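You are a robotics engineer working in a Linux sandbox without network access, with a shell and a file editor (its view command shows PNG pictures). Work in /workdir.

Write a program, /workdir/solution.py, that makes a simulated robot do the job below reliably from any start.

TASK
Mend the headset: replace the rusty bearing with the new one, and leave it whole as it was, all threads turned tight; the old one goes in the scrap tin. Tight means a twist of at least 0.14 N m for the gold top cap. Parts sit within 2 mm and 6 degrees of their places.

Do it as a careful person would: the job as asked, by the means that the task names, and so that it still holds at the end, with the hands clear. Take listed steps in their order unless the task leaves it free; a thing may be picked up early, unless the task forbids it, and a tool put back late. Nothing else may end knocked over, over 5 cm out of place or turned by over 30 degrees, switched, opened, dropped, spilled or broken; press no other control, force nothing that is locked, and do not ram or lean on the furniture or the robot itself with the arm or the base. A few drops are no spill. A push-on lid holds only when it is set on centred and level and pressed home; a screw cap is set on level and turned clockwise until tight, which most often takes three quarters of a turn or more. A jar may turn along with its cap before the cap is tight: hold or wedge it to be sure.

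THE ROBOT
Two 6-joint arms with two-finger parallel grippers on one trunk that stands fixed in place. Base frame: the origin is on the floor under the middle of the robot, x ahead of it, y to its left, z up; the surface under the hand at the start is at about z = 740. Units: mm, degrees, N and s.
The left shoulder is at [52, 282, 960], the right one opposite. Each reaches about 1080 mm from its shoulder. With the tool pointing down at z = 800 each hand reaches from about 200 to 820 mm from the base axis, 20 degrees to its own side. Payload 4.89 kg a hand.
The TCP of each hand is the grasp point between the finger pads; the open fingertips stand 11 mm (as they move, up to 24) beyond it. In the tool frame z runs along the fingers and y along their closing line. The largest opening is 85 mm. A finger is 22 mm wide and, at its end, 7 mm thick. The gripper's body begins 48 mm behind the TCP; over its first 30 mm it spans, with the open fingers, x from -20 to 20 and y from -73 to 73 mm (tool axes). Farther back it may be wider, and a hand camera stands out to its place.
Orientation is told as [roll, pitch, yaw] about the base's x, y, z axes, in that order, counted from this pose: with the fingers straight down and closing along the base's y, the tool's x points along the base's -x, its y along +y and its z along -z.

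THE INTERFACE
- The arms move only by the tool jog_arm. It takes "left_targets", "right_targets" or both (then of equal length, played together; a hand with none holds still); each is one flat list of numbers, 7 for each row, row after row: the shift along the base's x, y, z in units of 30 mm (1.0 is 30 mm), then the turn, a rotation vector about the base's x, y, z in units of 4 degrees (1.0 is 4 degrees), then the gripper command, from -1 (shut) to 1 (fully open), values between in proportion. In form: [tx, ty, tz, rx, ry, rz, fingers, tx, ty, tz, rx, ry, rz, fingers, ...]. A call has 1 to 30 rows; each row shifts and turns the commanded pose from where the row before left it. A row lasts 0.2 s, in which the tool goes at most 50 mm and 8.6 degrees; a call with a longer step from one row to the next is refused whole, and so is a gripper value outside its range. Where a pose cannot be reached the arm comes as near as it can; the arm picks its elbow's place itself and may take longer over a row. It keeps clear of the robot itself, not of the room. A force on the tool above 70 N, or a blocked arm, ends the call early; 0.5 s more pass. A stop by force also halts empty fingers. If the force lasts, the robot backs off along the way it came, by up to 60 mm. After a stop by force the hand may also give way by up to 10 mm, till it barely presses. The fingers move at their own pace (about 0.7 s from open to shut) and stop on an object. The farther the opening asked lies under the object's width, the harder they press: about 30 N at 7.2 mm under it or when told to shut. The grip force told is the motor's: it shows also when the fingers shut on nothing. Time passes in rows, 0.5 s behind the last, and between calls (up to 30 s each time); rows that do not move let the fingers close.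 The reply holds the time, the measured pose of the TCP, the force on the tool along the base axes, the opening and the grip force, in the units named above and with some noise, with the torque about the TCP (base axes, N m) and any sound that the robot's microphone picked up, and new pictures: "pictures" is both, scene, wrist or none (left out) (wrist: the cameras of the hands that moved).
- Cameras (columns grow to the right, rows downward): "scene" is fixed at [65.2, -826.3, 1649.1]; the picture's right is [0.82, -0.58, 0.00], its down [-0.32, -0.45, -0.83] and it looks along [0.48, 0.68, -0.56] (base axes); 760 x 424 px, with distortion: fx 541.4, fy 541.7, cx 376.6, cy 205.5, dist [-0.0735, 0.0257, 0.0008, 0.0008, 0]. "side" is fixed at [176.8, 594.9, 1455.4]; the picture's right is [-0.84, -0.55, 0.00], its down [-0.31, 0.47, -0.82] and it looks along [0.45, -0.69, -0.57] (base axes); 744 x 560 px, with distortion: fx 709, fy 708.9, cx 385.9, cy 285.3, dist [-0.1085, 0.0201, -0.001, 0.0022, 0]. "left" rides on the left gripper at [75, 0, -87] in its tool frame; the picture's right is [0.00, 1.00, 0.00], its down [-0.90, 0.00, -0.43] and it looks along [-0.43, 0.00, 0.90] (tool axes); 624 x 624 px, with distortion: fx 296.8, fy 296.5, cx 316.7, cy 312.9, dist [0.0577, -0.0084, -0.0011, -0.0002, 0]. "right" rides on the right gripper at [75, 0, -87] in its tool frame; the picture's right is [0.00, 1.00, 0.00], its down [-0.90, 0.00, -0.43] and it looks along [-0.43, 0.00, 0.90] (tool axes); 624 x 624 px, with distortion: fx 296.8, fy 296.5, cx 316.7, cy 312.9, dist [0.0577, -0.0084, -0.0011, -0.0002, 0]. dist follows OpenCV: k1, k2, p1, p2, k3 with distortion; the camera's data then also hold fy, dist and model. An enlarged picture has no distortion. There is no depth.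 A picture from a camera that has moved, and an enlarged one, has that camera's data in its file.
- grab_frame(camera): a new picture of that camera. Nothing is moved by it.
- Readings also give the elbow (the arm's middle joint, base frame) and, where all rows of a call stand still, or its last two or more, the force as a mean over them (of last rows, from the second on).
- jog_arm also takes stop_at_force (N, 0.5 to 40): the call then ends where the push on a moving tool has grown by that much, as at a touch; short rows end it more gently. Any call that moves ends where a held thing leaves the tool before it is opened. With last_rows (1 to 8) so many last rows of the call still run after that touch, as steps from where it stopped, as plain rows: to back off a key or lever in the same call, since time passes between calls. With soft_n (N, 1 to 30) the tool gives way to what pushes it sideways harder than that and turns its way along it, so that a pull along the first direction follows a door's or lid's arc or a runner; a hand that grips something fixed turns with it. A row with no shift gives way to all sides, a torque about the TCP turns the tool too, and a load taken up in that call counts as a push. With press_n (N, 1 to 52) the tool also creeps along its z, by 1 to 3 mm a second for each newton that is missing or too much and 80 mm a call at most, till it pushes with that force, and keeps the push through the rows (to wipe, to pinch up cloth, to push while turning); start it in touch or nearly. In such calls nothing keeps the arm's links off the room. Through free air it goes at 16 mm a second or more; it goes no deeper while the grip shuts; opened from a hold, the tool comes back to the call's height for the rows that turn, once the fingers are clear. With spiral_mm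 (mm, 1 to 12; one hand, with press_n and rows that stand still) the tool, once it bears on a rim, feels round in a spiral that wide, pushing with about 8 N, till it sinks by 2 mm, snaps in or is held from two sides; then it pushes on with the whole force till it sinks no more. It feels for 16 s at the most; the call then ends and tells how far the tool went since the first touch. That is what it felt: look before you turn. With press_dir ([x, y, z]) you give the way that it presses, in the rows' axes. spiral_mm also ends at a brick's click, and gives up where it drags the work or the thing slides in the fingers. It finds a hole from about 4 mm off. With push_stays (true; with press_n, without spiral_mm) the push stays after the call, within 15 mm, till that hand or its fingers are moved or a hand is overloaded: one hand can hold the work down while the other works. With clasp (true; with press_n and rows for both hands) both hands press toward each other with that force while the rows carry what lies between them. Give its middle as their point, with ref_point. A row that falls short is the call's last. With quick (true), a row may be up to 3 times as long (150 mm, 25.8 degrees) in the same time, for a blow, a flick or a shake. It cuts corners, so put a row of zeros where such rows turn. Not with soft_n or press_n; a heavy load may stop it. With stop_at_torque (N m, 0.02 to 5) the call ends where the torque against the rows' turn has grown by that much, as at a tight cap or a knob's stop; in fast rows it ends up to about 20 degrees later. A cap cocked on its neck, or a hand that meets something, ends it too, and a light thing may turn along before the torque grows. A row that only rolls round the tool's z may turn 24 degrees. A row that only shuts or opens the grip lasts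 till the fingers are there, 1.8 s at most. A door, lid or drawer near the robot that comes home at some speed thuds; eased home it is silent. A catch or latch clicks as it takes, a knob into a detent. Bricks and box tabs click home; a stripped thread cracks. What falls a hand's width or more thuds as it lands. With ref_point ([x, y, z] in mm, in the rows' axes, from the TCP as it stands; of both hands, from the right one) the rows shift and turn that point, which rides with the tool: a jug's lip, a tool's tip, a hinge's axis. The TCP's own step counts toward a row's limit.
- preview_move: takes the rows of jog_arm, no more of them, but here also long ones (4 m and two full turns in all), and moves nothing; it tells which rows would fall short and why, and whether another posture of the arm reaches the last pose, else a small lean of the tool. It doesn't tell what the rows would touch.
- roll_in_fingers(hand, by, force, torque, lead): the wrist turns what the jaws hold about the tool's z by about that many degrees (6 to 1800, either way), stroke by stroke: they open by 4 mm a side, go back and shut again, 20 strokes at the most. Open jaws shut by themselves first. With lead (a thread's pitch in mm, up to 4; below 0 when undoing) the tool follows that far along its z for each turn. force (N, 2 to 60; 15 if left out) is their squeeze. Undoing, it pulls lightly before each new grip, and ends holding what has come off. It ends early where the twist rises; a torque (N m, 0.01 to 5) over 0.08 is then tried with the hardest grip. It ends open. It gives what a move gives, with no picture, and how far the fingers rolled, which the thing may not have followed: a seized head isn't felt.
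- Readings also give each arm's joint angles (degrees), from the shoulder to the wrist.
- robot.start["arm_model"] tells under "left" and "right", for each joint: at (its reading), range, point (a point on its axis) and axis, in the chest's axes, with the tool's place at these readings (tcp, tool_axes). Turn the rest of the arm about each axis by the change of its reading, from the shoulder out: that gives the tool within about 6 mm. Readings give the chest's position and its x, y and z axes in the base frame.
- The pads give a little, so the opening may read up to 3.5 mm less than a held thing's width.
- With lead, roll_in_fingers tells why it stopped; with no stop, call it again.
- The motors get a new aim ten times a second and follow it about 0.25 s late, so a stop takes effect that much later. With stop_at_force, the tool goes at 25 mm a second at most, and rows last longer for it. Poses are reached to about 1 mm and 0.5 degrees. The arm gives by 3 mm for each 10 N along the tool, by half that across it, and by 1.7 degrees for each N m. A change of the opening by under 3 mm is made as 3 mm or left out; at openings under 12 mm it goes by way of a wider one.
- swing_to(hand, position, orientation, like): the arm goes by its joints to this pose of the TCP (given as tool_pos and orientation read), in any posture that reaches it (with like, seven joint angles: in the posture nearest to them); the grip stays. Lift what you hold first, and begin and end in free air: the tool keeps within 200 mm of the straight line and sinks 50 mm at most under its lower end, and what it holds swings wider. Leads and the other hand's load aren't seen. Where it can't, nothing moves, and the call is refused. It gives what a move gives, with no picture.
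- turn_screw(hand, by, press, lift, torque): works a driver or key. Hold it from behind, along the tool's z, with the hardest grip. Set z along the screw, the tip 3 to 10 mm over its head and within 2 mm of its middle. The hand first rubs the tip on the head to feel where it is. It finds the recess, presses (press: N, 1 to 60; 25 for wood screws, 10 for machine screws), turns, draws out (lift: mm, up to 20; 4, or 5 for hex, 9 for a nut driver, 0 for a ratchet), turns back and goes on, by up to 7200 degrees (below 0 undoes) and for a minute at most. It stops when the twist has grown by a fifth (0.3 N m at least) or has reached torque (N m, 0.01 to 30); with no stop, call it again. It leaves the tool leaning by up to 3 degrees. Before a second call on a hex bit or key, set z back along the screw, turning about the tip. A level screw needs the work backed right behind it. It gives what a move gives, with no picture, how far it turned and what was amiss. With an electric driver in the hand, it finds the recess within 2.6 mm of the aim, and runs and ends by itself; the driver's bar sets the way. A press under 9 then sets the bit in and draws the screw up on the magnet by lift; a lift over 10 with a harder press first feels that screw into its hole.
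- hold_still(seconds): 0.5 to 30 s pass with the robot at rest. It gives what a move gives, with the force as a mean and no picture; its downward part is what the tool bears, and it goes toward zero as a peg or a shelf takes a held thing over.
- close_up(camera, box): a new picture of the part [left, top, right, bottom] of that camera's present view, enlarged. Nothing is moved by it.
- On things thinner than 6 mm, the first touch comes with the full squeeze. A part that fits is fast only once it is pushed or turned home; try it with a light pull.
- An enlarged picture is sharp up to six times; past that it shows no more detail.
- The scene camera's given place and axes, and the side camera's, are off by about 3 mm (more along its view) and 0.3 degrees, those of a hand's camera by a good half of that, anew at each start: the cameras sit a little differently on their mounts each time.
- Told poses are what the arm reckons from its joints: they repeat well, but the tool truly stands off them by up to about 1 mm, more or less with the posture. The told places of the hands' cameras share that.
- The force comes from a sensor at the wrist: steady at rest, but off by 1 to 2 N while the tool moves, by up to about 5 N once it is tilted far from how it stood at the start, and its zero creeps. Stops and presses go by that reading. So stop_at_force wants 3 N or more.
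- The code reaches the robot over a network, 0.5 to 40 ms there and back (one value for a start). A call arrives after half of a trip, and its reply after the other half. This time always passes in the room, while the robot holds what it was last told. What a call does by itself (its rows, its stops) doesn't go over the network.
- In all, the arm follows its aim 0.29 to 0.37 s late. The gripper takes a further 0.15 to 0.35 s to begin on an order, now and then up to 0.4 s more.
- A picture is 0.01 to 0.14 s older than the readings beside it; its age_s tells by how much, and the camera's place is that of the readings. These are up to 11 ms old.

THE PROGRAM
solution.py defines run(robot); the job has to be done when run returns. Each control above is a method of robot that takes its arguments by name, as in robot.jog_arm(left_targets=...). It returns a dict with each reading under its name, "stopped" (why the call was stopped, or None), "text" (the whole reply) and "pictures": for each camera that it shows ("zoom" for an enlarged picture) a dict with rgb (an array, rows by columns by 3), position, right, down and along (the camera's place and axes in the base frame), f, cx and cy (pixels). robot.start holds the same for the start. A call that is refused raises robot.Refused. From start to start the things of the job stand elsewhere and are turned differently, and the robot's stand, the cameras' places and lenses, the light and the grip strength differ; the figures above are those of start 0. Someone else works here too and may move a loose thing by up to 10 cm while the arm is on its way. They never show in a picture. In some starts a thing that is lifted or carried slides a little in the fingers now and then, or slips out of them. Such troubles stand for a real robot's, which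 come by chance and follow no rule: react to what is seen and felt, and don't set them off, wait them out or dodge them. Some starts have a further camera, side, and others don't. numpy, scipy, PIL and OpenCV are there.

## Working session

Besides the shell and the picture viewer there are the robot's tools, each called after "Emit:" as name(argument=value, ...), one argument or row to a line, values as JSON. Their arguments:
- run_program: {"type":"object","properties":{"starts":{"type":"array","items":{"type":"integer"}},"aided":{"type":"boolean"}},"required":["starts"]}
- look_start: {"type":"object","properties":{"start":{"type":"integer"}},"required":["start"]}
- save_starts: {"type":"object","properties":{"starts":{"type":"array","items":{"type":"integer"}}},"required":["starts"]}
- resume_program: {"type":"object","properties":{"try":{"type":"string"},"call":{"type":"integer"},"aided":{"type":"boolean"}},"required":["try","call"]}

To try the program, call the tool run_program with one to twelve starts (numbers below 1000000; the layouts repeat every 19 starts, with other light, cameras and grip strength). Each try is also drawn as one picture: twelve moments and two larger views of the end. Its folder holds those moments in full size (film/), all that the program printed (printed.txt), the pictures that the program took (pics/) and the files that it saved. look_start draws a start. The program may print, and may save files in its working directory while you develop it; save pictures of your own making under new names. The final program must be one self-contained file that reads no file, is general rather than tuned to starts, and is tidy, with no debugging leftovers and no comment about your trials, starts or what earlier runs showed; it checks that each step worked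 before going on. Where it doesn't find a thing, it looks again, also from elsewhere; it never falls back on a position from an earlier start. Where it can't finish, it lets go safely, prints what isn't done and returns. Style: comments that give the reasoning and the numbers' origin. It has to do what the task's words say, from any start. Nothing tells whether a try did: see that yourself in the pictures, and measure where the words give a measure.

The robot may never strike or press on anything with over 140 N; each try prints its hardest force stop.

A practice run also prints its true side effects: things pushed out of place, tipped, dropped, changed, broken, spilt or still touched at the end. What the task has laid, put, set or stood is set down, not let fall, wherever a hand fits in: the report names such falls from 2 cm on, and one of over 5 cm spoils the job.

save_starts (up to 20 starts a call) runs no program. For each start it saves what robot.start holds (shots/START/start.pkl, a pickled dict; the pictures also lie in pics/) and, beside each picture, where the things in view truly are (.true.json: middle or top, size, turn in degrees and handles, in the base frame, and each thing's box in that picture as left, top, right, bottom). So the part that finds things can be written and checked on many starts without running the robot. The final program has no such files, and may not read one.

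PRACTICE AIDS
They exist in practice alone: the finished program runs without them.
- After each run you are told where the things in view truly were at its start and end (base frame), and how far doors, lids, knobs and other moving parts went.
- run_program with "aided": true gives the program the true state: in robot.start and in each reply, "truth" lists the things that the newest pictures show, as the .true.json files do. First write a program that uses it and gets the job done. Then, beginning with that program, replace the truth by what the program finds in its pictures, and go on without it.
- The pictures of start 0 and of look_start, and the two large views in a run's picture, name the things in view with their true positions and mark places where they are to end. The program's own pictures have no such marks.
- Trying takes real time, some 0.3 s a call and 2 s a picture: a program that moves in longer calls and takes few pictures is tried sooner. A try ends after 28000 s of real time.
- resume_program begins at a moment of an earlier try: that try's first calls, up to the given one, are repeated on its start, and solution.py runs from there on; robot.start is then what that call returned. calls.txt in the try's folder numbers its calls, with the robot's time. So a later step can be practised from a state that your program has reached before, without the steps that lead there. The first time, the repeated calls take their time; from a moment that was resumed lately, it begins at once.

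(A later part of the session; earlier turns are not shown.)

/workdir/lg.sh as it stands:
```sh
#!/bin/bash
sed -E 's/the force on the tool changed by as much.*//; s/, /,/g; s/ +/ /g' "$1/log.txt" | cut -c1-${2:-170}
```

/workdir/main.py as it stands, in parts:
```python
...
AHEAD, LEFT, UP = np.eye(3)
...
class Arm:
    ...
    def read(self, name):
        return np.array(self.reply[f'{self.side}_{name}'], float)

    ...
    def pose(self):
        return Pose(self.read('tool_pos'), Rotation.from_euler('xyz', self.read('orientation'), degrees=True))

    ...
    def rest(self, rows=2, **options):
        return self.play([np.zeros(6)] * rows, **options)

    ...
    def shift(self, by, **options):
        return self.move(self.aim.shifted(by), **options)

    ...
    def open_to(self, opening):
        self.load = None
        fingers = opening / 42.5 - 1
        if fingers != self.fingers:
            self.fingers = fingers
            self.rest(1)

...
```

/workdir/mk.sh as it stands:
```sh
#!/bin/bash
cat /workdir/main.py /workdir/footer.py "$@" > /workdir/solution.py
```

View /workdir/v/a.png

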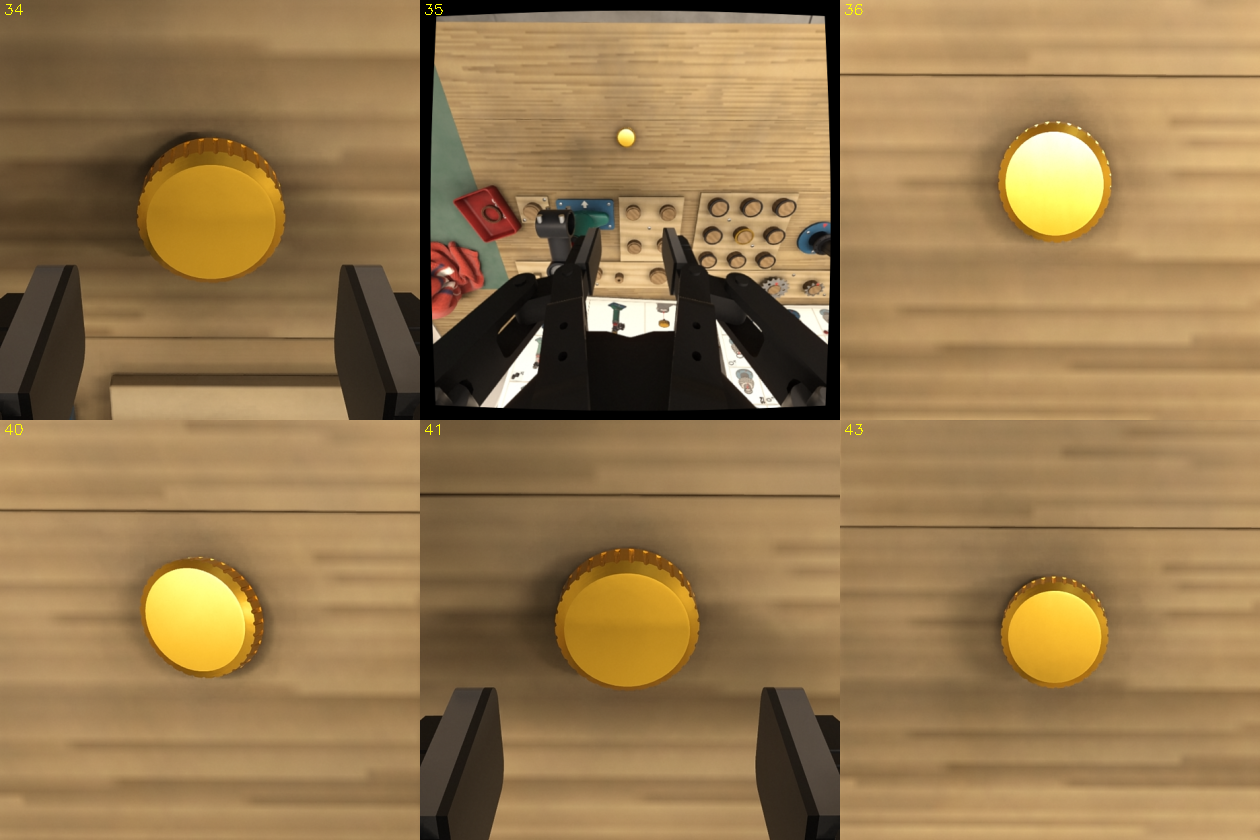

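```bash
cd /workdir && for s in 4 15 0 26 27; do echo == $s; ./lg.sh runs/017_start$s 210 | grep -E "RAISED|recover|check_grip [TF]|press_stack [0-9]+\.[0-9]+ *$|bring_over *$|lay_aside [a-z]" | grep -v '> press' | cut -c1-200; ./lg.sh runs/017_start$s 200 | grep -B3 '< tighten' | head -4; done
```

```text
== 4
 104.5 c74 < check_grip True v14 a1.00 grip <[ 0.3 0. -22.9] yaw0.0 tilt0.4> abs <[854.3 76.1 937.9] yaw150.6 tilt0.5> TRUE [855. 75. 938.] yaw210.0 tilt0
 104.5 c74 > lay_aside gold top cap
 126.7 c86 < check_grip True v15 a0.96 grip <[ 0.5 0. -8.2] yaw0.5 tilt1.6> abs <[855.8 75.6 947.7] yaw0.7 tilt1.5> TRUE [855. 74.6 948. ] yaw1.0 tilt1
 126.7 c86 > lay_aside stem
 145.8 c98 < check_grip True v16 a0.98 grip <[ 0.2 0. -17.5] yaw0.0 tilt0.4> abs <[854.6 75.8 935.1] yaw0.2 tilt0.5> TRUE [854. 75. 936.] yaw0.0 tilt0
 145.8 c98 > lay_aside red sleeve
 165.1 c110 < check_grip True v17 a0.78 grip <[ 0.7 0. -17.1] yaw0.0 tilt0.6> abs <[855.6 75.4 932. ] yaw0.2 tilt0.5> TRUE [855. 75. 933.] yaw0.0 tilt0
 165.1 c110 > lay_aside bearing cover
 189.9 c125 < check_grip True v18 a0.96 grip <[ 0.1 0. -22.1] yaw0.0 tilt1.9> abs <[854.7 75.6 930.9] yaw0.2 tilt2.0> TRUE [855. 75. 932.] yaw0.0 tilt0
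 218.6 c143 < check_grip True v22 a0.93 grip <[ -0.5 0. -13.8] yaw2.0 tilt0.4> abs <[837.9 -35.6 806.7] yaw1.9 tilt0.3> TRUE [838. -36. 807.] yaw0.0 tilt0
 221.4 c145 < check_grip True v23 a0.96 grip <[ -0.3 -0. -13.9] yaw2.0 tilt0.3> abs <[854.7 135.7 933.5] yaw1.9 tilt0.2> TRUE [855. 135. 934.] yaw0.0 tilt0
 238.2 c155 < press_stack 119.56 
 252.3 c164 < check_grip True v25 a0.97 grip <[ 0.1 0. -17.2] yaw-0.7 tilt0.9> abs <[653.3 191.8 790.7] yaw-0.8 tilt0.8> TRUE [654. 191. 791.] yaw0.0 tilt0
 255.3 c166 < check_grip True v26 a0.98 grip <[ -0.3 0. -16.6] yaw-0.7 tilt0.1> abs <[854.4 135.6 935.9] yaw-0.8 tilt0.2> TRUE [855. 135. 936.] yaw0.0 tilt0
 270.8 c175 < press_stack 128.42 
 283.4 c182 < pick_up RAISED Slipped()
 283.4 c182 > recover red sleeve
 289.6 c188 < recover 
 304.7 c197 < check_grip True v31 a0.99 grip <[ 0.1 0. -18. ] yaw0.5 tilt0.1> abs <[654. 149.4 792.4] yaw0.3 tilt0.0> TRUE [654. 149. 793.] yaw1.0 tilt0
 307.7 c199 < check_grip True v32 a0.98 grip <[ 0.2 0. -18.1] yaw0.5 tilt0.1> abs <[854.5 136. 937.2] yaw0.3 tilt0.0> TRUE [854. 135. 938.] yaw1.0 tilt0
 322.6 c208 < press_stack 143.42 
 338.6 c217 < check_grip True v34 a0.94 grip <[ -0.7 -0. -10.5] yaw-0.3 tilt1.7> abs <[723.4 1.3 803.8] yaw0.4 tilt1.6> TRUE [723. 0. 805.] yaw0.0 tilt0
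 341.6 c219 < check_grip True v35 a0.96 grip <[-0.8 -0. -9.7] yaw-0.2 tilt1.6> abs <[854.3 136.1 950.7] yaw0.5 tilt1.6> TRUE [854. 135. 951.] yaw0.0 tilt0
 356.6 c228 < press_stack 183.59 
 372.7 c240 < check_grip True v38 a1.00 grip <[ -0.7 0. -20.5] yaw0.1 tilt1.4> abs <[662.4 75.5 795. ] yaw-0.1 tilt1.5> TRUE [663. 75. 795.] yaw60.0 tilt0
 376.6 c242 < check_grip True v39 a1.00 grip <[ 0.6 0. -22.5] yaw0.1 tilt0.6> abs <[856.1 135.4 939.2] yaw-0.1 tilt0.5> TRUE [855. 135. 941.] yaw66.0 tilt0
 460.6 c277 . l 3 [855.1,76.0,950.1] [-0.2,0.2,45.8] F [0.0,0.5,-0.1] Tz 0.15 w 34.6 j6 60.2 
 461.9 c278 . l 3 [855.1,76.0,950.1] [-0.2,0.2,41.8] F [-0.4,0.1,0.4] Tz 0.19 w 34.6 j6 56.2 
 463.2 c279 . l 3 [855.1,76.0,950.1] [-0.2,0.2,37.7] F [-0.1,0.7,-0.5] Tz 0.23 w 34.6 j6 52.1 
 463.2 c279 < tighten True 
== 15
 98.6 c71 < check_grip True v12 a1.00 grip <[ -0.1 -0. -22.2] yaw0.0 tilt0.5> abs <[ 555.4 -225. 941.3] yaw171.9 tilt0.5> TRUE [ 556. -225. 940.] yaw209.0 tilt0
 98.6 c71 > lay_aside gold top cap
 120.0 c83 < check_grip True v13 a0.96 grip <[-0.2 -0. -8.5] yaw0.6 tilt1.1> abs <[ 555.2 -224.5 949.3] yaw0.8 tilt1.1> TRUE [ 555. -224.4 948. ] yaw1.0 tilt1
 120.0 c83 > lay_aside stem
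 137.8 c94 < take_off RAISED Slipped()
 137.8 c94 > recover red sleeve
 150.8 c103 < press_stack 143.72 
 150.8 c103 < recover 
 158.0 c110 < check_grip True v14 a0.97 grip <[ 0.9 0. -18.3] yaw0.0 tilt0.7> abs <[ 555.8 -224.9 935.2] yaw0.2 tilt0.7> TRUE [ 555. -225. 936.] yaw6.0 tilt0
 158.0 c110 > lay_aside red sleeve
 177.1 c122 < check_grip True v15 a0.79 grip <[ 0.7 0. -17.3] yaw0.0 tilt0.7> abs <[ 556.3 -225. 933.4] yaw0.2 tilt0.7> TRUE [ 555. -225. 934.] yaw0.0 tilt0
 177.1 c122 > lay_aside bearing cover
 200.3 c137 < check_grip True v16 a0.92 grip <[ -0. -0. -22.1] yaw0.0 tilt2.5> abs <[ 555.1 -224.6 931.8] yaw0.2 tilt2.5> TRUE [ 555. -224. 931.] yaw0.0 tilt0
 225.5 c155 < check_grip True v20 a0.94 grip <[ -0.3 -0. -13.6] yaw2.1 tilt0.3> abs <[ 537.6 -337. 807.4] yaw2.3 tilt0.3> TRUE [ 538. -337. 807.] yaw0.0 tilt0
 227.6 c157 < check_grip True v21 a0.94 grip <[ -0.2 -0. -13.7] yaw2.1 tilt0.2> abs <[ 555.4 -284.7 934.3] yaw2.3 tilt0.2> TRUE [ 555. -285. 934.] yaw0.0 tilt0
 244.7 c167 < press_stack 120.41 
 258.2 c175 < pick_up RAISED Slipped()
 258.2 c175 > recover bearing cover
 264.0 c181 < recover 
 277.6 c190 < check_grip True v26 a0.98 grip <[ 0.2 -0. -17.5] yaw-0.5 tilt0.7> abs <[453.9 -47.8 791.2] yaw-0.8 tilt0.7> TRUE [454. -48. 791.] yaw1.0 tilt1
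 280.7 c192 < check_grip True v27 a0.96 grip <[ -0.4 -0. -16.6] yaw-0.5 tilt0.4> abs <[ 554.5 -285.6 936.9] yaw-0.8 tilt0.4> TRUE [ 555. -285. 936.] yaw1.0 tilt1
 296.8 c202 < press_stack 128.62 
 310.8 c211 < check_grip True v29 a0.98 grip <[ -0.4 0. -18.2] yaw0.6 tilt0.5> abs <[ 455.3 -389. 792.2] yaw0.3 tilt0.1> TRUE [ 454. -389. 792.] yaw5.0 tilt0
 313.3 c213 < check_grip True v30 a0.98 grip <[ -0.2 0. -18.5] yaw0.6 tilt0.7> abs <[ 554.9 -284.3 938.2] yaw0.3 tilt0.5> TRUE [ 554. -284. 938.] yaw5.0 tilt0
 329.4 c223 < press_stack 143.62 
 344.4 c232 < check_grip True v32 a0.95 grip <[-0.6 -0. -9.1] yaw-0.3 tilt1.3> abs <[ 351.3 -109.7 804.9] yaw0.6 tilt1.4> TRUE [ 351. -110.4 805. ] yaw1.0 tilt0
 347.5 c234 < check_grip True v33 a0.95 grip <[ 0.1 0. -8.7] yaw-0.4 tilt1.7> abs <[ 556.4 -285.6 950.5] yaw0.1 tilt1.5> TRUE [ 556. -285.4 950. ] yaw1.0 tilt1
 362.5 c244 < press_stack 183.99 
 379.0 c256 < check_grip True v36 a1.00 grip <[ 0.3 0. -20.6] yaw0.1 tilt1.2> abs <[ 349.3 -339.7 795.7] yaw-0.5 tilt1.1> TRUE [ 349. -339. 795.] yaw38.0 tilt0
 381.9 c258 < check_grip True v37 a0.99 grip <[ 1.3 -0. -22.2] yaw0.1 tilt0.3> abs <[ 556.7 -285.2 941.2] yaw-0.5 tilt0.1> TRUE [ 556. -285. 942.] yaw38.0 tilt0
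 462.4 c295 . r 3 [555.3,-224.8,950.9] [0.0,0.0,53.5] F [0.4,0.2,0.6] Tz 0.22 w 34.5 j6 -46.6 
 463.6 c296 . r 3 [555.3,-224.9,950.9] [0.0,0.0,49.3] F [0.6,0.9,0.3] Tz 0.24 w 34.5 j6 -42.4 
 464.9 c297 . r 3 [555.4,-224.8,950.9] [0.0,0.0,45.8] F [0.6,0.8,0.3] Tz 0.46 w 34.8 j6 -38.9 
 464.9 c297 < tighten True 
== 0
 103.1 c68 < check_grip True v10 a0.99 grip <[ 0.4 0. -23.2] yaw0.0 tilt2.0> abs <[604.5 24.7 939.2] yaw-167.2 tilt2.2> TRUE [605. 25. 940.] yaw210.0 tilt0
 103.1 c68 > lay_aside gold top cap
 111.2 c70 < set_down RAISED Slipped()
 111.2 c70 < lay_aside RAISED Slipped()
 111.2 c70 > recover gold top cap
 117.1 c76 < recover 
 131.4 c85 < check_grip True v14 a1.00 grip <[ 0. 0. -21.3] yaw-0.7 tilt0.0> abs <[495.6 -78.2 794.7] yaw-0.5 tilt0.2> TRUE [495. -78. 795.] yaw22.0 tilt0
 131.4 c85 > lay_aside gold top cap
 148.0 c97 < check_grip True v15 a0.97 grip <[-0.2 -0. -8.2] yaw0.3 tilt1.0> abs <[605. 24.5 948.5] yaw0.5 tilt0.6> TRUE [605. 24.6 948. ] yaw1.0 tilt1
 148.0 c97 > lay_aside stem
 166.0 c109 < check_grip True v16 a0.98 grip <[ 1. 0. -17.8] yaw0.0 tilt0.9> abs <[605.9 25. 935.4] yaw0.2 tilt1.0> TRUE [605. 25. 936.] yaw0.0 tilt1
 166.0 c109 > lay_aside red sleeve
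 184.5 c121 < check_grip True v17 a0.79 grip <[ 0.7 0. -18. ] yaw0.0 tilt0.8> abs <[605.8 25.1 933.1] yaw0.2 tilt0.9> TRUE [605. 25. 935.] yaw0.0 tilt0
 184.5 c121 > lay_aside bearing cover
 208.8 c136 < check_grip True v18 a0.95 grip <[ 0.6 -0. -22.4] yaw0.0 tilt2.7> abs <[605.5 24.5 931.7] yaw0.2 tilt2.8> TRUE [605. 25. 932.] yaw0.0 tilt0
 234.0 c154 < check_grip True v22 a0.95 grip <[ -0.7 -0. -14.5] yaw1.6 tilt0.1> abs <[587.6 -86.9 806.9] yaw1.8 tilt0.2> TRUE [588. -87. 807.] yaw0.0 tilt0
 236.1 c156 < check_grip True v23 a0.94 grip <[ -0.6 -0. -14.6] yaw1.6 tilt0.2> abs <[605.2 -34.8 933.8] yaw1.8 tilt0.3> TRUE [605. -35. 934.] yaw0.0 tilt0
 251.0 c165 < press_stack 119.64 
 264.7 c174 < check_grip True v25 a0.97 grip <[ -0.4 -0. -17.8] yaw-1.4 tilt0.3> abs <[402.1 -87.6 790.6] yaw-1.6 tilt0.2> TRUE [402. -88. 791.] yaw0.0 tilt1
 267.7 c176 < check_grip True v26 a0.96 grip <[ -1.1 -0. -16.9] yaw-1.4 tilt0.7> abs <[604.8 -34.9 937.3] yaw-1.6 tilt0.5> TRUE [605. -35. 937.] yaw0.0 tilt1
 283.9 c186 < press_stack 128.72 
 297.9 c195 < check_grip True v28 a0.99 grip <[ -0.1 0. -17.7] yaw-1.0 tilt0.4> abs <[495.7 132.8 792.5] yaw-1.2 tilt0.2> TRUE [495. 133. 793.] yaw0.0 tilt0
 300.8 c197 < check_grip True v29 a0.98 grip <[ 0. -0. -17.9] yaw-1.0 tilt0.6> abs <[605.4 -34.9 937.7] yaw-1.2 tilt0.4> TRUE [605. -35. 938.] yaw0.0 tilt0
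 315.3 c206 < press_stack 143.52 
 329.7 c215 < check_grip True v31 a0.97 grip <[-1. 0. -8.6] yaw-0.5 tilt0.7> abs <[452.2 27.3 803.9] yaw0.3 tilt0.7> TRUE [452. 27.6 804. ] yaw1.0 tilt0
 332.5 c217 < check_grip True v32 a0.95 grip <[-0.8 -0. -8.3] yaw-0.5 tilt1.0> abs <[605.4 -35.6 950.1] yaw0.3 tilt1.0> TRUE [605. -35.4 950. ] yaw1.0 tilt0
 347.3 c227 < press_stack 183.69 
 362.9 c239 < check_grip True v35 a1.00 grip <[ 0.1 0. -21. ] yaw-1.6 tilt0.5> abs <[496.4 -78.9 794.6] yaw-1.3 tilt0.5> TRUE [496. -79. 795.] yaw22.0 tilt0
 365.2 c241 < check_grip True v36 a1.00 grip <[ 0.4 0. -23.5] yaw-1.6 tilt0.3> abs <[605.7 -35.4 940.3] yaw-1.3 tilt0.0> TRUE [605. -35. 941.] yaw22.0 tilt0
 450.2 c279 . r 3 [605.2,25.1,950.5] [-0.2,0.0,76.7] F [0.1,-0.1,1.0] Tz 0.23 w 34.8 j6 -48.4 
 451.4 c280 . r 3 [605.2,25.1,950.5] [-0.2,0.0,72.6] F [0.2,0.3,1.0] Tz 0.22 w 34.8 j6 -44.3 
 452.7 c281 . r 3 [605.2,25.1,950.5] [-0.2,0.0,69.1] F [0.3,0.4,1.0] Tz 0.39 w 34.8 j6 -40.8 
 452.7 c281 < tighten True 
== 26
 99.5 c70 < check_grip True v12 a1.00 grip <[ 0.2 -0. -22.8] yaw0.0 tilt1.1> abs <[654.6 374.8 939.8] yaw173.7 tilt1.4> TRUE [655. 375. 940.] yaw210.0 tilt0
 99.5 c70 > lay_aside gold top cap
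 121.3 c82 < check_grip True v13 a0.96 grip <[-0.2 -0. -9. ] yaw0.8 tilt0.5> abs <[655.4 375. 948.6] yaw0.9 tilt0.7> TRUE [655. 374.6 948. ] yaw1.0 tilt1
 121.3 c82 > lay_aside stem
 140.0 c94 < check_grip True v14 a0.98 grip <[ 0.1 0. -17.9] yaw0.0 tilt0.2> abs <[655.3 374.6 935. ] yaw-0.0 tilt0.8> TRUE [655. 375. 935.] yaw0.0 tilt0
 140.0 c94 > lay_aside red sleeve
 159.2 c106 < check_grip True v15 a0.78 grip <[ 2.5 -0. -20.8] yaw0.0 tilt2.6> abs <[657.3 375.1 929.4] yaw-0.0 tilt2.6> TRUE [655. 375. 934.] yaw0.0 tilt0
 159.2 c106 > lay_aside bearing cover
 184.5 c121 < check_grip True v16 a0.96 grip <[ 0.1 0. -22.5] yaw0.0 tilt2.3> abs <[655.2 375. 931.6] yaw-0.0 tilt2.3> TRUE [655. 375. 932.] yaw0.0 tilt0
 210.8 c139 < check_grip True v20 a0.95 grip <[ -0.4 -0. -14.7] yaw-0.7 tilt0.2> abs <[637.6 262.3 806.4] yaw-0.7 tilt0.2> TRUE [637. 262. 806.] yaw0.0 tilt0
 213.6 c141 < check_grip True v21 a0.95 grip <[ -0.4 -0. -14.7] yaw-0.7 tilt0.2> abs <[655.4 436. 934.3] yaw-0.6 tilt0.2> TRUE [655. 436. 934.] yaw0.0 tilt0
 234.1 c152 < press_stack 119.71 
 248.5 c161 < check_grip True v23 a0.97 grip <[ 0.4 0. -17.4] yaw3.6 tilt0.4> abs <[452.6 490.9 790.4] yaw3.6 tilt0.7> TRUE [453. 491. 790.] yaw0.0 tilt0
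 251.5 c163 < check_grip True v24 a0.98 grip <[ 0.2 0. -17. ] yaw3.6 tilt0.9> abs <[654.9 435.2 936.2] yaw3.6 tilt0.6> TRUE [655. 435. 936.] yaw0.0 tilt0
 266.6 c172 < press_stack 128.64 
 280.4 c181 < check_grip True v26 a0.99 grip <[ -0.4 0. -17.4] yaw0.0 tilt0.1> abs <[525.4 451.8 792.6] yaw-0.1 tilt0.1> TRUE [525. 452. 792.] yaw0.0 tilt0
 283.0 c183 < check_grip True v27 a0.98 grip <[ -0. -0. -18.] yaw0.0 tilt0.5> abs <[655.8 434.6 937.2] yaw-0.1 tilt0.4> TRUE [655. 434. 938.] yaw0.0 tilt0
 298.0 c192 < press_stack 143.44 
 313.2 c201 < check_grip True v29 a0.94 grip <[ -1.2 0. -10.2] yaw-0.5 tilt1.2> abs <[524.6 300.6 803.8] yaw1.0 tilt1.3> TRUE [524. 300.6 805. ] yaw1.0 tilt0
 316.0 c203 < check_grip True v30 a0.94 grip <[-1.6 0. -9.2] yaw-0.3 tilt0.8> abs <[655.5 435.3 950.9] yaw0.7 tilt1.0> TRUE [655. 435. 951.] yaw0.0 tilt1
 330.8 c212 < press_stack 183.69 
 347.0 c224 < check_grip True v33 a1.00 grip <[ -0.9 0. -20.1] yaw0.6 tilt1.2> abs <[463.3 375.1 795.6] yaw0.5 tilt1.1> TRUE [463. 375. 795.] yaw37.0 tilt0
 349.9 c226 < check_grip True v34 a0.99 grip <[ -0.2 0. -21.3] yaw0.6 tilt0.8> abs <[655.8 435.2 941. ] yaw0.4 tilt0.7> TRUE [656. 435. 942.] yaw37.0 tilt0
 435.2 c262 . l 3 [655.2,375.0,950.4] [0.0,0.0,59.6] F [0.9,0.8,-0.5] Tz 0.22 w 34.1 j6 51.0 
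 436.4 c263 . l 3 [655.1,375.0,950.4] [0.0,0.0,55.8] F [1.2,0.5,-0.4] Tz 0.22 w 34.1 j6 47.1 
 437.7 c264 . l 3 [655.2,375.1,950.4] [0.0,0.0,52.1] F [1.4,0.5,0.0] Tz 0.54 w 34.1 j6 43.4 
 437.7 c264 < tighten True 
== 27
 102.3 c70 < check_grip True v12 a1.00 grip <[ 0. 0. -22.6] yaw0.0 tilt0.6> abs <[755.1 275.1 940. ] yaw164.1 tilt0.7> TRUE [755. 275. 940.] yaw210.0 tilt0
 102.3 c70 > lay_aside gold top cap
 124.6 c82 < check_grip True v13 a0.97 grip <[ 0.6 0. -8.2] yaw0.5 tilt0.8> abs <[755. 275. 949.1] yaw0.8 tilt0.6> TRUE [755. 275.6 949. ] yaw1.0 tilt1
 124.6 c82 > lay_aside stem
 143.7 c94 < check_grip True v14 a0.98 grip <[ 0.4 0. -17.6] yaw0.0 tilt0.2> abs <[755. 275.2 935.1] yaw0.3 tilt0.4> TRUE [755. 275. 935.] yaw0.0 tilt0
 143.7 c94 > lay_aside red sleeve
 163.5 c106 < check_grip True v15 a0.79 grip <[ 0.4 0. -16.7] yaw0.0 tilt1.2> abs <[755. 275. 933.1] yaw0.3 tilt1.0> TRUE [755. 275. 934.] yaw0.0 tilt0
 163.5 c106 > lay_aside bearing cover
 188.4 c121 < check_grip True v16 a0.96 grip <[ 0.3 -0. -22.5] yaw0.0 tilt2.4> abs <[755.1 275. 931.3] yaw0.3 tilt2.6> TRUE [755. 275. 932.] yaw0.0 tilt0
 214.7 c139 < check_grip True v20 a0.95 grip <[ -0.1 0. -14.2] yaw0.2 tilt0.3> abs <[737.8 163.6 806.9] yaw0.4 tilt0.1> TRUE [738. 163. 807.] yaw0.0 tilt0
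 217.5 c141 < check_grip True v21 a0.94 grip <[ -0.1 0. -14.3] yaw0.2 tilt0.2> abs <[754.6 334.8 934.2] yaw0.5 tilt0.0> TRUE [755. 335. 934.] yaw0.0 tilt0
 233.3 c151 < press_stack 119.95 
 247.5 c160 < check_grip True v23 a0.98 grip <[ -0.7 -0. -17.1] yaw1.1 tilt0.8> abs <[553.3 391. 791. ] yaw1.3 tilt0.8> TRUE [554. 391. 791.] yaw0.0 tilt1
 250.4 c162 < check_grip True v24 a0.98 grip <[ -0.9 -0. -16.8] yaw1.1 tilt0.5> abs <[754.5 334.2 936. ] yaw1.3 tilt0.5> TRUE [755. 334. 936.] yaw0.0 tilt1
 266.8 c172 < press_stack 128.73 
 281.5 c181 < check_grip True v26 a0.99 grip <[ 0.1 0. -17.6] yaw-0.3 tilt0.6> abs <[623.6 350.1 792.4] yaw-0.2 tilt0.0> TRUE [623. 350. 792.] yaw0.0 tilt0
 284.1 c183 < check_grip True v27 a0.98 grip <[ 0.4 0. -18.1] yaw-0.3 tilt0.2> abs <[755.2 335.1 936.8] yaw-0.2 tilt0.4> TRUE [755. 335. 937.] yaw0.0 tilt0
 299.2 c192 < press_stack 143.53 
 314.6 c201 < check_grip True v29 a0.96 grip <[ -0.3 0. -10.2] yaw-0.1 tilt1.6> abs <[624.8 200.5 804. ] yaw0.5 tilt1.5> TRUE [625. 200. 805.] yaw0.0 tilt0
 317.4 c203 < check_grip True v30 a0.94 grip <[-0.5 -0. -9.5] yaw-0.0 tilt1.5> abs <[754.9 335.7 951.2] yaw0.1 tilt1.0> TRUE [755. 336. 951.] yaw0.0 tilt1
 332.5 c212 < press_stack 183.89 
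 348.3 c224 < check_grip True v33 a1.00 grip <[ -0.4 0. -20.4] yaw2.1 tilt1.4> abs <[563.1 274.7 795.7] yaw2.2 tilt1.3> TRUE [564. 275. 795.] yaw46.0 tilt1
 351.2 c226 < check_grip True v34 a1.00 grip <[ 0.6 0. -22.1] yaw2.1 tilt0.1> abs <[755.9 334.8 941.1] yaw2.2 tilt0.0> TRUE [755. 335. 942.] yaw46.0 tilt1
 433.1 c263 . l 3 [754.9,274.8,950.2] [0.1,0.0,51.0] F [0.3,0.2,0.1] Tz 0.2 w 34.8 j6 51.9 
 434.3 c264 . l 3 [754.9,274.8,950.2] [0.1,0.0,47.0] F [0.1,0.3,0.0] Tz 0.24 w 34.8 j6 47.9 
 435.6 c265 . l 3 [754.8,274.8,950.2] [0.1,0.0,42.9] F [0.4,0.2,0.3] Tz 0.26 w 34.8 j6 43.8 
 435.6 c265 < tighten True 
```

```bash
cd /workdir && for d in runs/017_start*; do echo -n "$d: "; ./lg.sh $d 200 | grep -B14 '< tighten' | grep -E ' \. [lr] (2|3) ' | sed -E 's/.*\] \[.*,(-?[0-9.]+)\] F.*Tz (-?[0-9.]+).*/\1:\2/' | tr '\n' ' '; echo; done; grep -il "crack\|strip" runs/017_start*/log.txt; ./lg.sh runs/017_start15 220 | awk '$1>128 && $1<151'; ./lg.sh runs/017_start0 220 | awk '$1>102 && $1<132'
```

```text
runs/017_start0: 92.1:0.0 88.5:0.11 84.7:0.16 80.6:0.18 76.7:0.23 72.6:0.22 69.1:0.39 
runs/017_start15: 65.1:0.02 61.2:0.2 57.4:0.24 53.5:0.22 49.3:0.24 45.8:0.46 
runs/017_start20: 5.2:-0.01 1.6:0.17 -2.3:0.22 -6.2:0.24 
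runs/017_start26: 67.4:-0.01 63.5:0.17 59.6:0.22 55.8:0.22 52.1:0.54 
runs/017_start27: 62.6:0.01 58.8:0.13 54.9:0.16 51.0:0.2 47.0:0.24 42.9:0.26 
runs/017_start4: 49.2:-0.01 45.8:0.15 41.8:0.19 37.7:0.23 
 129.4 c88 . r 4 [351.4,-109.9,813.3] [-0.2,0.0,0.2] F [0.4,0.0,-0.2] Tz 0.0 w 47.2 j6 28.3 
 129.4 c88 < set_down True 
 129.4 c88 < lay_aside True 
 129.4 c88 < carry 
 129.4 c88 > carry red sleeve lay_aside
 129.4 c88 > take_off red sleeve
 130.2 c89 . r 1 [351.4,-109.9,813.2] [-0.2,0.1,0.2] F [0.3,0.1,-0.4] Tz 0.0 w 47.2 j6 28.3 
 133.0 c90 . r 11 [556.7,-224.6,954.6] [-0.2,0.1,0.2] F [-0.3,0.6,0.3] Tz 0.01 w 47.2 j6 6.8 
 134.0 c91 . r 2 [555.5,-224.8,913.5] [-0.3,0.1,0.2] F [-0.1,0.7,0.9] Tz 0.03 w 47.2 j6 6.8 
 134.8 c92 . r 1 [555.5,-225.0,894.1] [-0.2,0.1,0.2] F [-0.1,0.1,0.7] Tz 0.03 w 47.2 j6 6.8 
 136.0 c93 . r 1 [555.5,-225.1,894.0] [-0.2,0.0,0.2] F [-0.3,-0.3,0.7] Tz 0.03 w 34.5 j6 6.8 
 137.8 c94 . r 6 [555.4,-224.7,938.1] [-0.2,0.3,0.2] F [9.0,3.0,-39.7] Tz 0.0 w 28.5 j6 6.9 
 137.8 c94 < take_off RAISED Slipped()
 137.8 c94 > recover red sleeve
 139.8 c95 . r 1 [555.4,-224.7,938.1] [-0.2,0.3,0.2] F [0.4,0.5,-0.6] Tz 0.01 w 41.5 j6 6.8 
 140.7 c96 . r 1 [555.2,-224.8,969.1] [-0.2,0.2,0.2] F [1.0,0.1,-0.7] Tz 0.0 w 41.5 j6 6.8 
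 142.2 c97 . r 5 [555.3,-224.7,969.1] [-0.2,0.2,0.2] F [1.0,0.4,-0.1] Tz 0.0 w 41.5 j6 6.8 
 143.1 c98 . r 1 [555.2,-224.7,970.0] [-0.2,0.2,0.2] F [0.0,0.4,-0.8] Tz 0.0 w 41.5 j6 6.8 
 143.1 c98 > press_stack 143.00
 143.9 c99 . r 1 [555.3,-224.6,971.0] [-0.2,0.2,0.2] F [0.4,0.0,-0.7] Tz 0.01 w 41.5 j6 6.8 
 144.9 c100 . r 1 [555.2,-224.6,971.0] [-0.2,0.2,0.2] F [0.3,0.1,-0.7] Tz 0.0 w 31.2 j6 6.8 
 147.9 c101 . r 12 {'stop_at_force': 12} [555.8,-224.9,911.9] [-0.2,0.2,0.2] F [-0.1,0.2,0.4] Tz 0.03 w 31.2 j6 6.8 
 150.0 c102 . r 16 {'stop_at_force': 8} [556.2,-224.7,907.1] [-0.2,0.1,0.2] F [0.0,0.1,1.7] Tz 0.03 w 31.5 j6 6.8 STOP stopped in row 8 (right hand): 
 150.8 c103 . r 1 [555.9,-224.7,912.2] [-0.2,0.2,0.2] F [0.0,0.5,-0.3] Tz 0.02 w 31.5 j6 6.8 
 150.8 c103 < press_stack 143.72 
 150.8 c103 < recover 
 150.8 c103 > take_off red sleeve
 102.3 c66 . r 1 [605.3,24.8,951.4] [0.0,-0.1,-167.2] F [-0.3,-0.4,-0.2] Tz -0.01 w 34.5 j6 -164.6 
 102.3 c66 < cap_is_caught False 
 102.3 c66 < unscrew 
 103.1 c67 . r 1 [605.0,24.8,962.4] [0.0,-0.2,-167.2] F [0.4,-0.2,0.0] Tz -0.01 w 34.5 j6 -164.6 
 103.1 c67 < take_off 
 103.1 c67 > check_grip gold top cap
 103.1 c68 < check_grip True v10 a0.99 grip <[ 0.4 0. -23.2] yaw0.0 tilt2.0> abs <[604.5 24.7 939.2] yaw-167.2 tilt2.2> TRUE [605. 25. 940.] yaw210.0 tilt0
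 103.1 c68 > lay_aside gold top cap
 103.1 c68 > plan_release gold top cap 44.50
 103.1 c68 < plan_release <[495.9 -78.7 773. ] yaw-0.0 tilt0.0> 
 103.1 c68 > set_down gold top cap <[495.9 -78.7 773. ] yaw-0.0 tilt0.0> 44.50
 110.0 c69 . r 30 [495.0,-78.5,818.4] [-0.1,0.1,0.7] F [0.0,-0.2,-0.1] Tz -0.02 w 34.5 j6 23.5 
 111.2 c70 . r 9 {'stop_at_force': 8} [495.8,-77.8,802.4] [-0.2,0.2,0.7] F [0.4,-0.2,0.4] Tz 0.0 w 0.0 j6 23.5 STOP stopped in row 4 (right hand): the held thing left the tool; the commanded pose is now the measured one
 111.2 c70 < set_down RAISED Slipped()
 111.2 c70 < lay_aside RAISED Slipped()
 111.2 c70 > recover gold top cap
 112.6 c71 . r 1 [495.7,-77.8,802.5] [-0.2,0.2,0.7] F [0.3,-0.2,0.5] Tz 0.01 w 41.1 j6 23.5 
 113.5 c72 . r 1 [495.5,-77.9,817.8] [-0.2,0.1,0.7] F [0.2,-0.4,0.1] Tz -0.03 w 41.1 j6 23.5 
 115.1 c73 . r 5 [495.6,-77.9,817.7] [-0.2,0.2,0.7] F [0.4,-0.4,0.4] Tz -0.03 w 41.1 j6 23.5 
 115.1 c73 > find gold top cap [495.8 -77.8 802.4]
 117.1 c74 . r 7 [476.0,-77.6,1050.1] [0.0,-0.3,0.2] F [0.4,-0.4,0.3] Tz -0.02 w 41.1 j6 24.9 
 117.1 c75 > recognise gold top cap [495.8 -77.8 759.7]
 117.1 c76 < recognise (<[496.5 -77.9 753.5] yaw1.5 tilt0.0> 0.99) v12 TRUE [495. -78. 750.] yaw21.0 tilt0
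 117.1 c76 < find <[496.5 -77.9 753.5] yaw1.5 tilt0.0> 
 117.1 c76 < recover 
 117.1 c76 > pick_up gold top cap
 117.1 c76 > locate gold top cap
 117.1 c76 > plan_grasp gold top cap <[496.5 -77.9 753.5] yaw1.5 tilt0.0>
 117.1 c76 < plan_grasp (<[496.5 -77.9 774.7] yaw-0.0 tilt0.0> 48 Hold(middle=array([0. ,0. ,3.2]),width=34,depth=5.8)) 
 119.8 c77 . r 1 [476.1,-77.6,1049.8] [0.0,-0.2,0.2] F [0.5,-0.5,0.4] Tz -0.02 w 48.0 j6 24.9 
 121.8 c78 . r 7 [496.8,-78.2,820.1] [0.0,-0.1,0.2] F [0.1,-0.3,0.3] Tz 0.0 w 48.0 j6 23.9 
 121.8 c78 > recognise gold top cap [496.5 -77.9 757.8]
 121.8 c79 < recognise (<[495.9 -78.1 750. ] yaw-0.5 tilt0.0> 0.99) v13 TRUE [495. -78. 750.] yaw21.0 tilt0
 121.8 c79 < locate <[495.9 -78.1 750. ] yaw-0.5 tilt0.0> 
 121.8 c79 > plan_grasp gold top cap <[495.9 -78.1 750. ] yaw-0.5 tilt0.0>
 121.8 c79 < plan_grasp (<[495.9 -78.1 771.2] yaw-0.0 tilt0.0> 48 Hold(middle=array([0. ,0. ,3.2]),width=34,depth=5.8)) 
 124.8 c80 . r 1 [495.8,-77.4,816.3] [0.0,-0.2,0.2] F [-0.1,-0.4,0.5] Tz 0.0 w 48.0 j6 24.0 
 126.1 c81 . r 3 {'stop_at_force': 8} [495.5,-78.4,799.6] [0.0,-0.1,0.2] F [0.1,-0.2,0.5] Tz 0.0 w 48.0 j6 24.0 
 128.7 c82 . r 10 {'stop_at_force': 5} [495.7,-78.1,771.1] [0.0,-0.2,0.2] F [0.4,-0.7,0.8] Tz -0.01 w 48.0 j6 24.0 
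 129.9 c83 . r 1 [495.6,-78.1,771.0] [0.0,-0.2,0.2] F [0.3,-0.6,0.9] Tz -0.01 w 33.9 j6 24.0 
 131.4 c84 . r 4 [495.5,-78.2,816.0] [0.0,-0.2,0.2] F [0.3,-0.3,-0.3] Tz -0.03 w 33.9 j6 24.0 
 131.4 c84 < pick_up 
 131.4 c84 > check_grip gold top cap
 131.4 c85 < check_grip True v14 a1.00 grip <[ 0. 0. -21.3] yaw-0.7 tilt0.0> abs <[495.6 -78.2 794.7] yaw-0.5 tilt0.2> TRUE [495. -78. 795.] yaw22.0 tilt0
 131.4 c85 > lay_aside gold top cap
 131.4 c85 > plan_release gold top cap 43.90
 131.4 c85 < plan_release <[496.3 -78.7 771. ] yaw-0.0 tilt0.0> 
 131.4 c85 > set_down gold top cap <[496.3 -78.7 771. ] yaw-0.0 tilt0.0> 43.90
```

```bash
cd /workdir && grep -n "^24[0-6]\b" runs/017_start20/calls.txt | cut -c1-200; cat > exp3.py <<'EOF'

def _run(robot):
    arm = Arm(robot, 'right'); arm.fingers = 48 / 42.5 - 1
    arm.shift(np.array(DELTA, float))
    arm.open_to(0)
    print(arm.reply['text'][:900])
    arm.rest(3)
    print(arm.pose.place, arm.read('contact_force'), arm.opening, arm.reply['stopped'])
    arm.shift(30 * UP)
    print(arm.pose.place, arm.read('contact_force'), arm.opening, arm.reply['stopped'])
EOF
echo "DELTA=(0,0,2.5)" > d.py; ./mk.sh exp3.py d.py
```

```text
240:240 369.0 s jog_arm
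241:241 369.0 s close_up
242:242 371.7 s jog_arm
243:243 373.1 s jog_arm
244:244 375.8 s jog_arm
245:245 376.8 s jog_arm
246:246 377.7 s jog_arm
```

Emit:
resume_program(
  try="017_start20",
  call=244,
  aided=true,
)

```text
start 20: the program ran to its end; ended at 380 s after 6 calls; force stops 0; side effects: hs cap is still touched; picture: runs/018_start20/film.png
truly, at the start (base frame, mm): green head tube middle [905.0, -175.0, 815.0], turned -90.0 degrees; new bearing middle [888.0, -287.0, 762.0], turned -90.0 degrees; black bearing cover middle [905.0, -175.0, 862.0], turned -90.0 degrees; red steerer sleeve middle [905.0, -175.0, 875.0], turned -90.0 degrees; short black stem middle [873.0, -175.0, 903.0], turned -90.0 degrees; gold top cap middle [905.0, -175.0, 924.0], turned -90.0 degrees; scrap tin top [895.0, -381.0, 744.0], turned 19.0 degrees
truly, at the end (base frame, mm): crown race middle [905.0, -175.0, 771.0], turned -90.0 degrees; new bearing middle [905.0, -175.0, 774.0], turned -90.0 degrees; green head tube middle [905.0, -175.0, 815.0], turned -90.0 degrees; black bearing cover middle [905.0, -175.0, 862.0], turned -90.0 degrees; red steerer sleeve middle [905.0, -175.0, 876.0], turned -90.0 degrees; short black stem middle [873.0, -175.0, 903.0], turned -90.0 degrees; gold top cap middle [736.0, -84.0, 778.0], turned -47.0 degrees; rusty bearing middle [897.0, -380.0, 748.0], turned -135.0 degrees; scrap tin top [895.0, -381.0, 744.0], turned 19.0 degrees; black cog spacer middle [875.0, 110.0, 761.0], turned -90.0 degrees; black cog spacer middle [945.0, 110.0, 761.0], turned -90.0 degrees; black cog spacer middle [875.0, 180.0, 761.0], turned -90.0 degrees; gold base shim middle [945.0, 180.0, 761.0], turned -90.0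 degrees; scrap tin middle [895.0, -381.0, 754.0], turned 19.0 degrees; black cog spacer middle [1015.0, 110.0, 761.0], turned -90.0 degrees; black cog spacer middle [875.0, 250.0, 761.0], turned -90.0 degrees
time_s: 378.1
left_tool_pos: [379.8, 559.7, 1200.4]
left_orientation: [-0.2, -0.3, -0.2]
left_contact_force: [-0.3, 1.1, -0.9]
left_mean force: [-0.34, 1.14, -0.36]
left_wrist_torque: [-0.14, -0.04, 0.01]
left_gripper_width: 85.2
left_grip_force: 0.0
left_joint angles: [-46.4, -22.2, 0.0, 99.1, 77.0, 89.7, -46.6]
left_elbow: [-45.9, 299.1, 1354.0]
right_tool_pos: [736.6, -83.7, 768.4]
right_orientation: [0.0, 0.1, 0.3]
right_contact_force: [-0.8, 0.6, 3.6]
right_mean force: [-0.54, 0.33, 2.42]
right_wrist_torque: [-0.04, -0.02, -0.01]
right_gripper_width: 34.7
right_grip_force: 26.3
right_joint angles: [16.2, 49.5, 0.0, 75.6, 125.0, 90.0, 15.9]
right_elbow: [368.2, -323.0, 1235.8]
right joints allow a turn about the tool's z of: [160.0, -190.0]
chest position: [-0.2, 0.2, 960.2]
chest axes: [[1.0, 0.0, 0.0001], [0.0, 1.0, 0.0], [-0.0001, 0.0, 1.0]]
[736.7 -83.8 768.4] [-0.6  0.5  3. ] 34.7 None
[735.9 -84.3 796.5] [ 0.2  1.  -0.5] 34.7 None
t 380.2 calls 4 views 0 cpu 1
```

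```bash
cd /workdir && sed -i "s/print(arm.reply\['text'\]\[:900\])/print(arm.pose.place, arm.read('contact_force'), arm.opening, arm.reply['stopped'])/" exp3.py && echo "DELTA=(0,0,0.7)" > d.py; ./mk.sh exp3.py d.py
```

```text
(no output)
```

Emit:
resume_program(
  try="017_start20",
  call=244,
)

```text
start 20: the program ran to its end; ended at 379 s after 6 calls; force stops 1, the hardest at 70 N; side effects: hs cap is still touched; picture: runs/019_start20/film.png
truly, at the start (base frame, mm): green head tube middle [905.0, -175.0, 815.0], turned -90.0 degrees; new bearing middle [888.0, -287.0, 762.0], turned -90.0 degrees; black bearing cover middle [905.0, -175.0, 862.0], turned -90.0 degrees; red steerer sleeve middle [905.0, -175.0, 875.0], turned -90.0 degrees; short black stem middle [873.0, -175.0, 903.0], turned -90.0 degrees; gold top cap middle [905.0, -175.0, 924.0], turned -90.0 degrees; scrap tin top [895.0, -381.0, 744.0], turned 19.0 degrees
truly, at the end (base frame, mm): crown race middle [905.0, -175.0, 771.0], turned -90.0 degrees; new bearing middle [905.0, -175.0, 774.0], turned -90.0 degrees; green head tube middle [905.0, -175.0, 815.0], turned -90.0 degrees; black bearing cover middle [905.0, -175.0, 862.0], turned -90.0 degrees; red steerer sleeve middle [905.0, -175.0, 876.0], turned -90.0 degrees; short black stem middle [873.0, -175.0, 903.0], turned -90.0 degrees; gold top cap middle [737.0, -84.0, 779.0], turned -46.0 degrees; rusty bearing middle [897.0, -380.0, 748.0], turned -135.0 degrees; scrap tin top [895.0, -381.0, 744.0], turned 19.0 degrees; black cog spacer middle [875.0, 110.0, 761.0], turned -90.0 degrees; black cog spacer middle [945.0, 110.0, 761.0], turned -90.0 degrees; black cog spacer middle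 [875.0, 180.0, 761.0], turned -90.0 degrees; gold base shim middle [945.0, 180.0, 761.0], turned -90.0 degrees; scrap tin middle [895.0, -381.0, 754.0], turned 19.0 degrees; black cog spacer middle [1015.0, 110.0, 761.0], turned -90.0 degrees; black cog spacer middle [875.0, 250.0, 761.0], turned -90.0 degrees
[736.5 -83.8 765.9] [-0.3  0.3  1.8] 34.4 stopped in row 1 (right hand): the force on the tool passed its limit at 70 N (the readings are from after the stop); the commanded pose is now the measured one
[736.4 -83.8 765.8] [0.  0.  0.3] 34.1 stopped in row 3 (right hand): the held thing left the tool; the commanded pose is now the measured one
[736.1 -83.8 795.4] [ 0.2  0.9 -0.3] 34.1 None
t 379.4 calls 4 views 0 cpu 1
```

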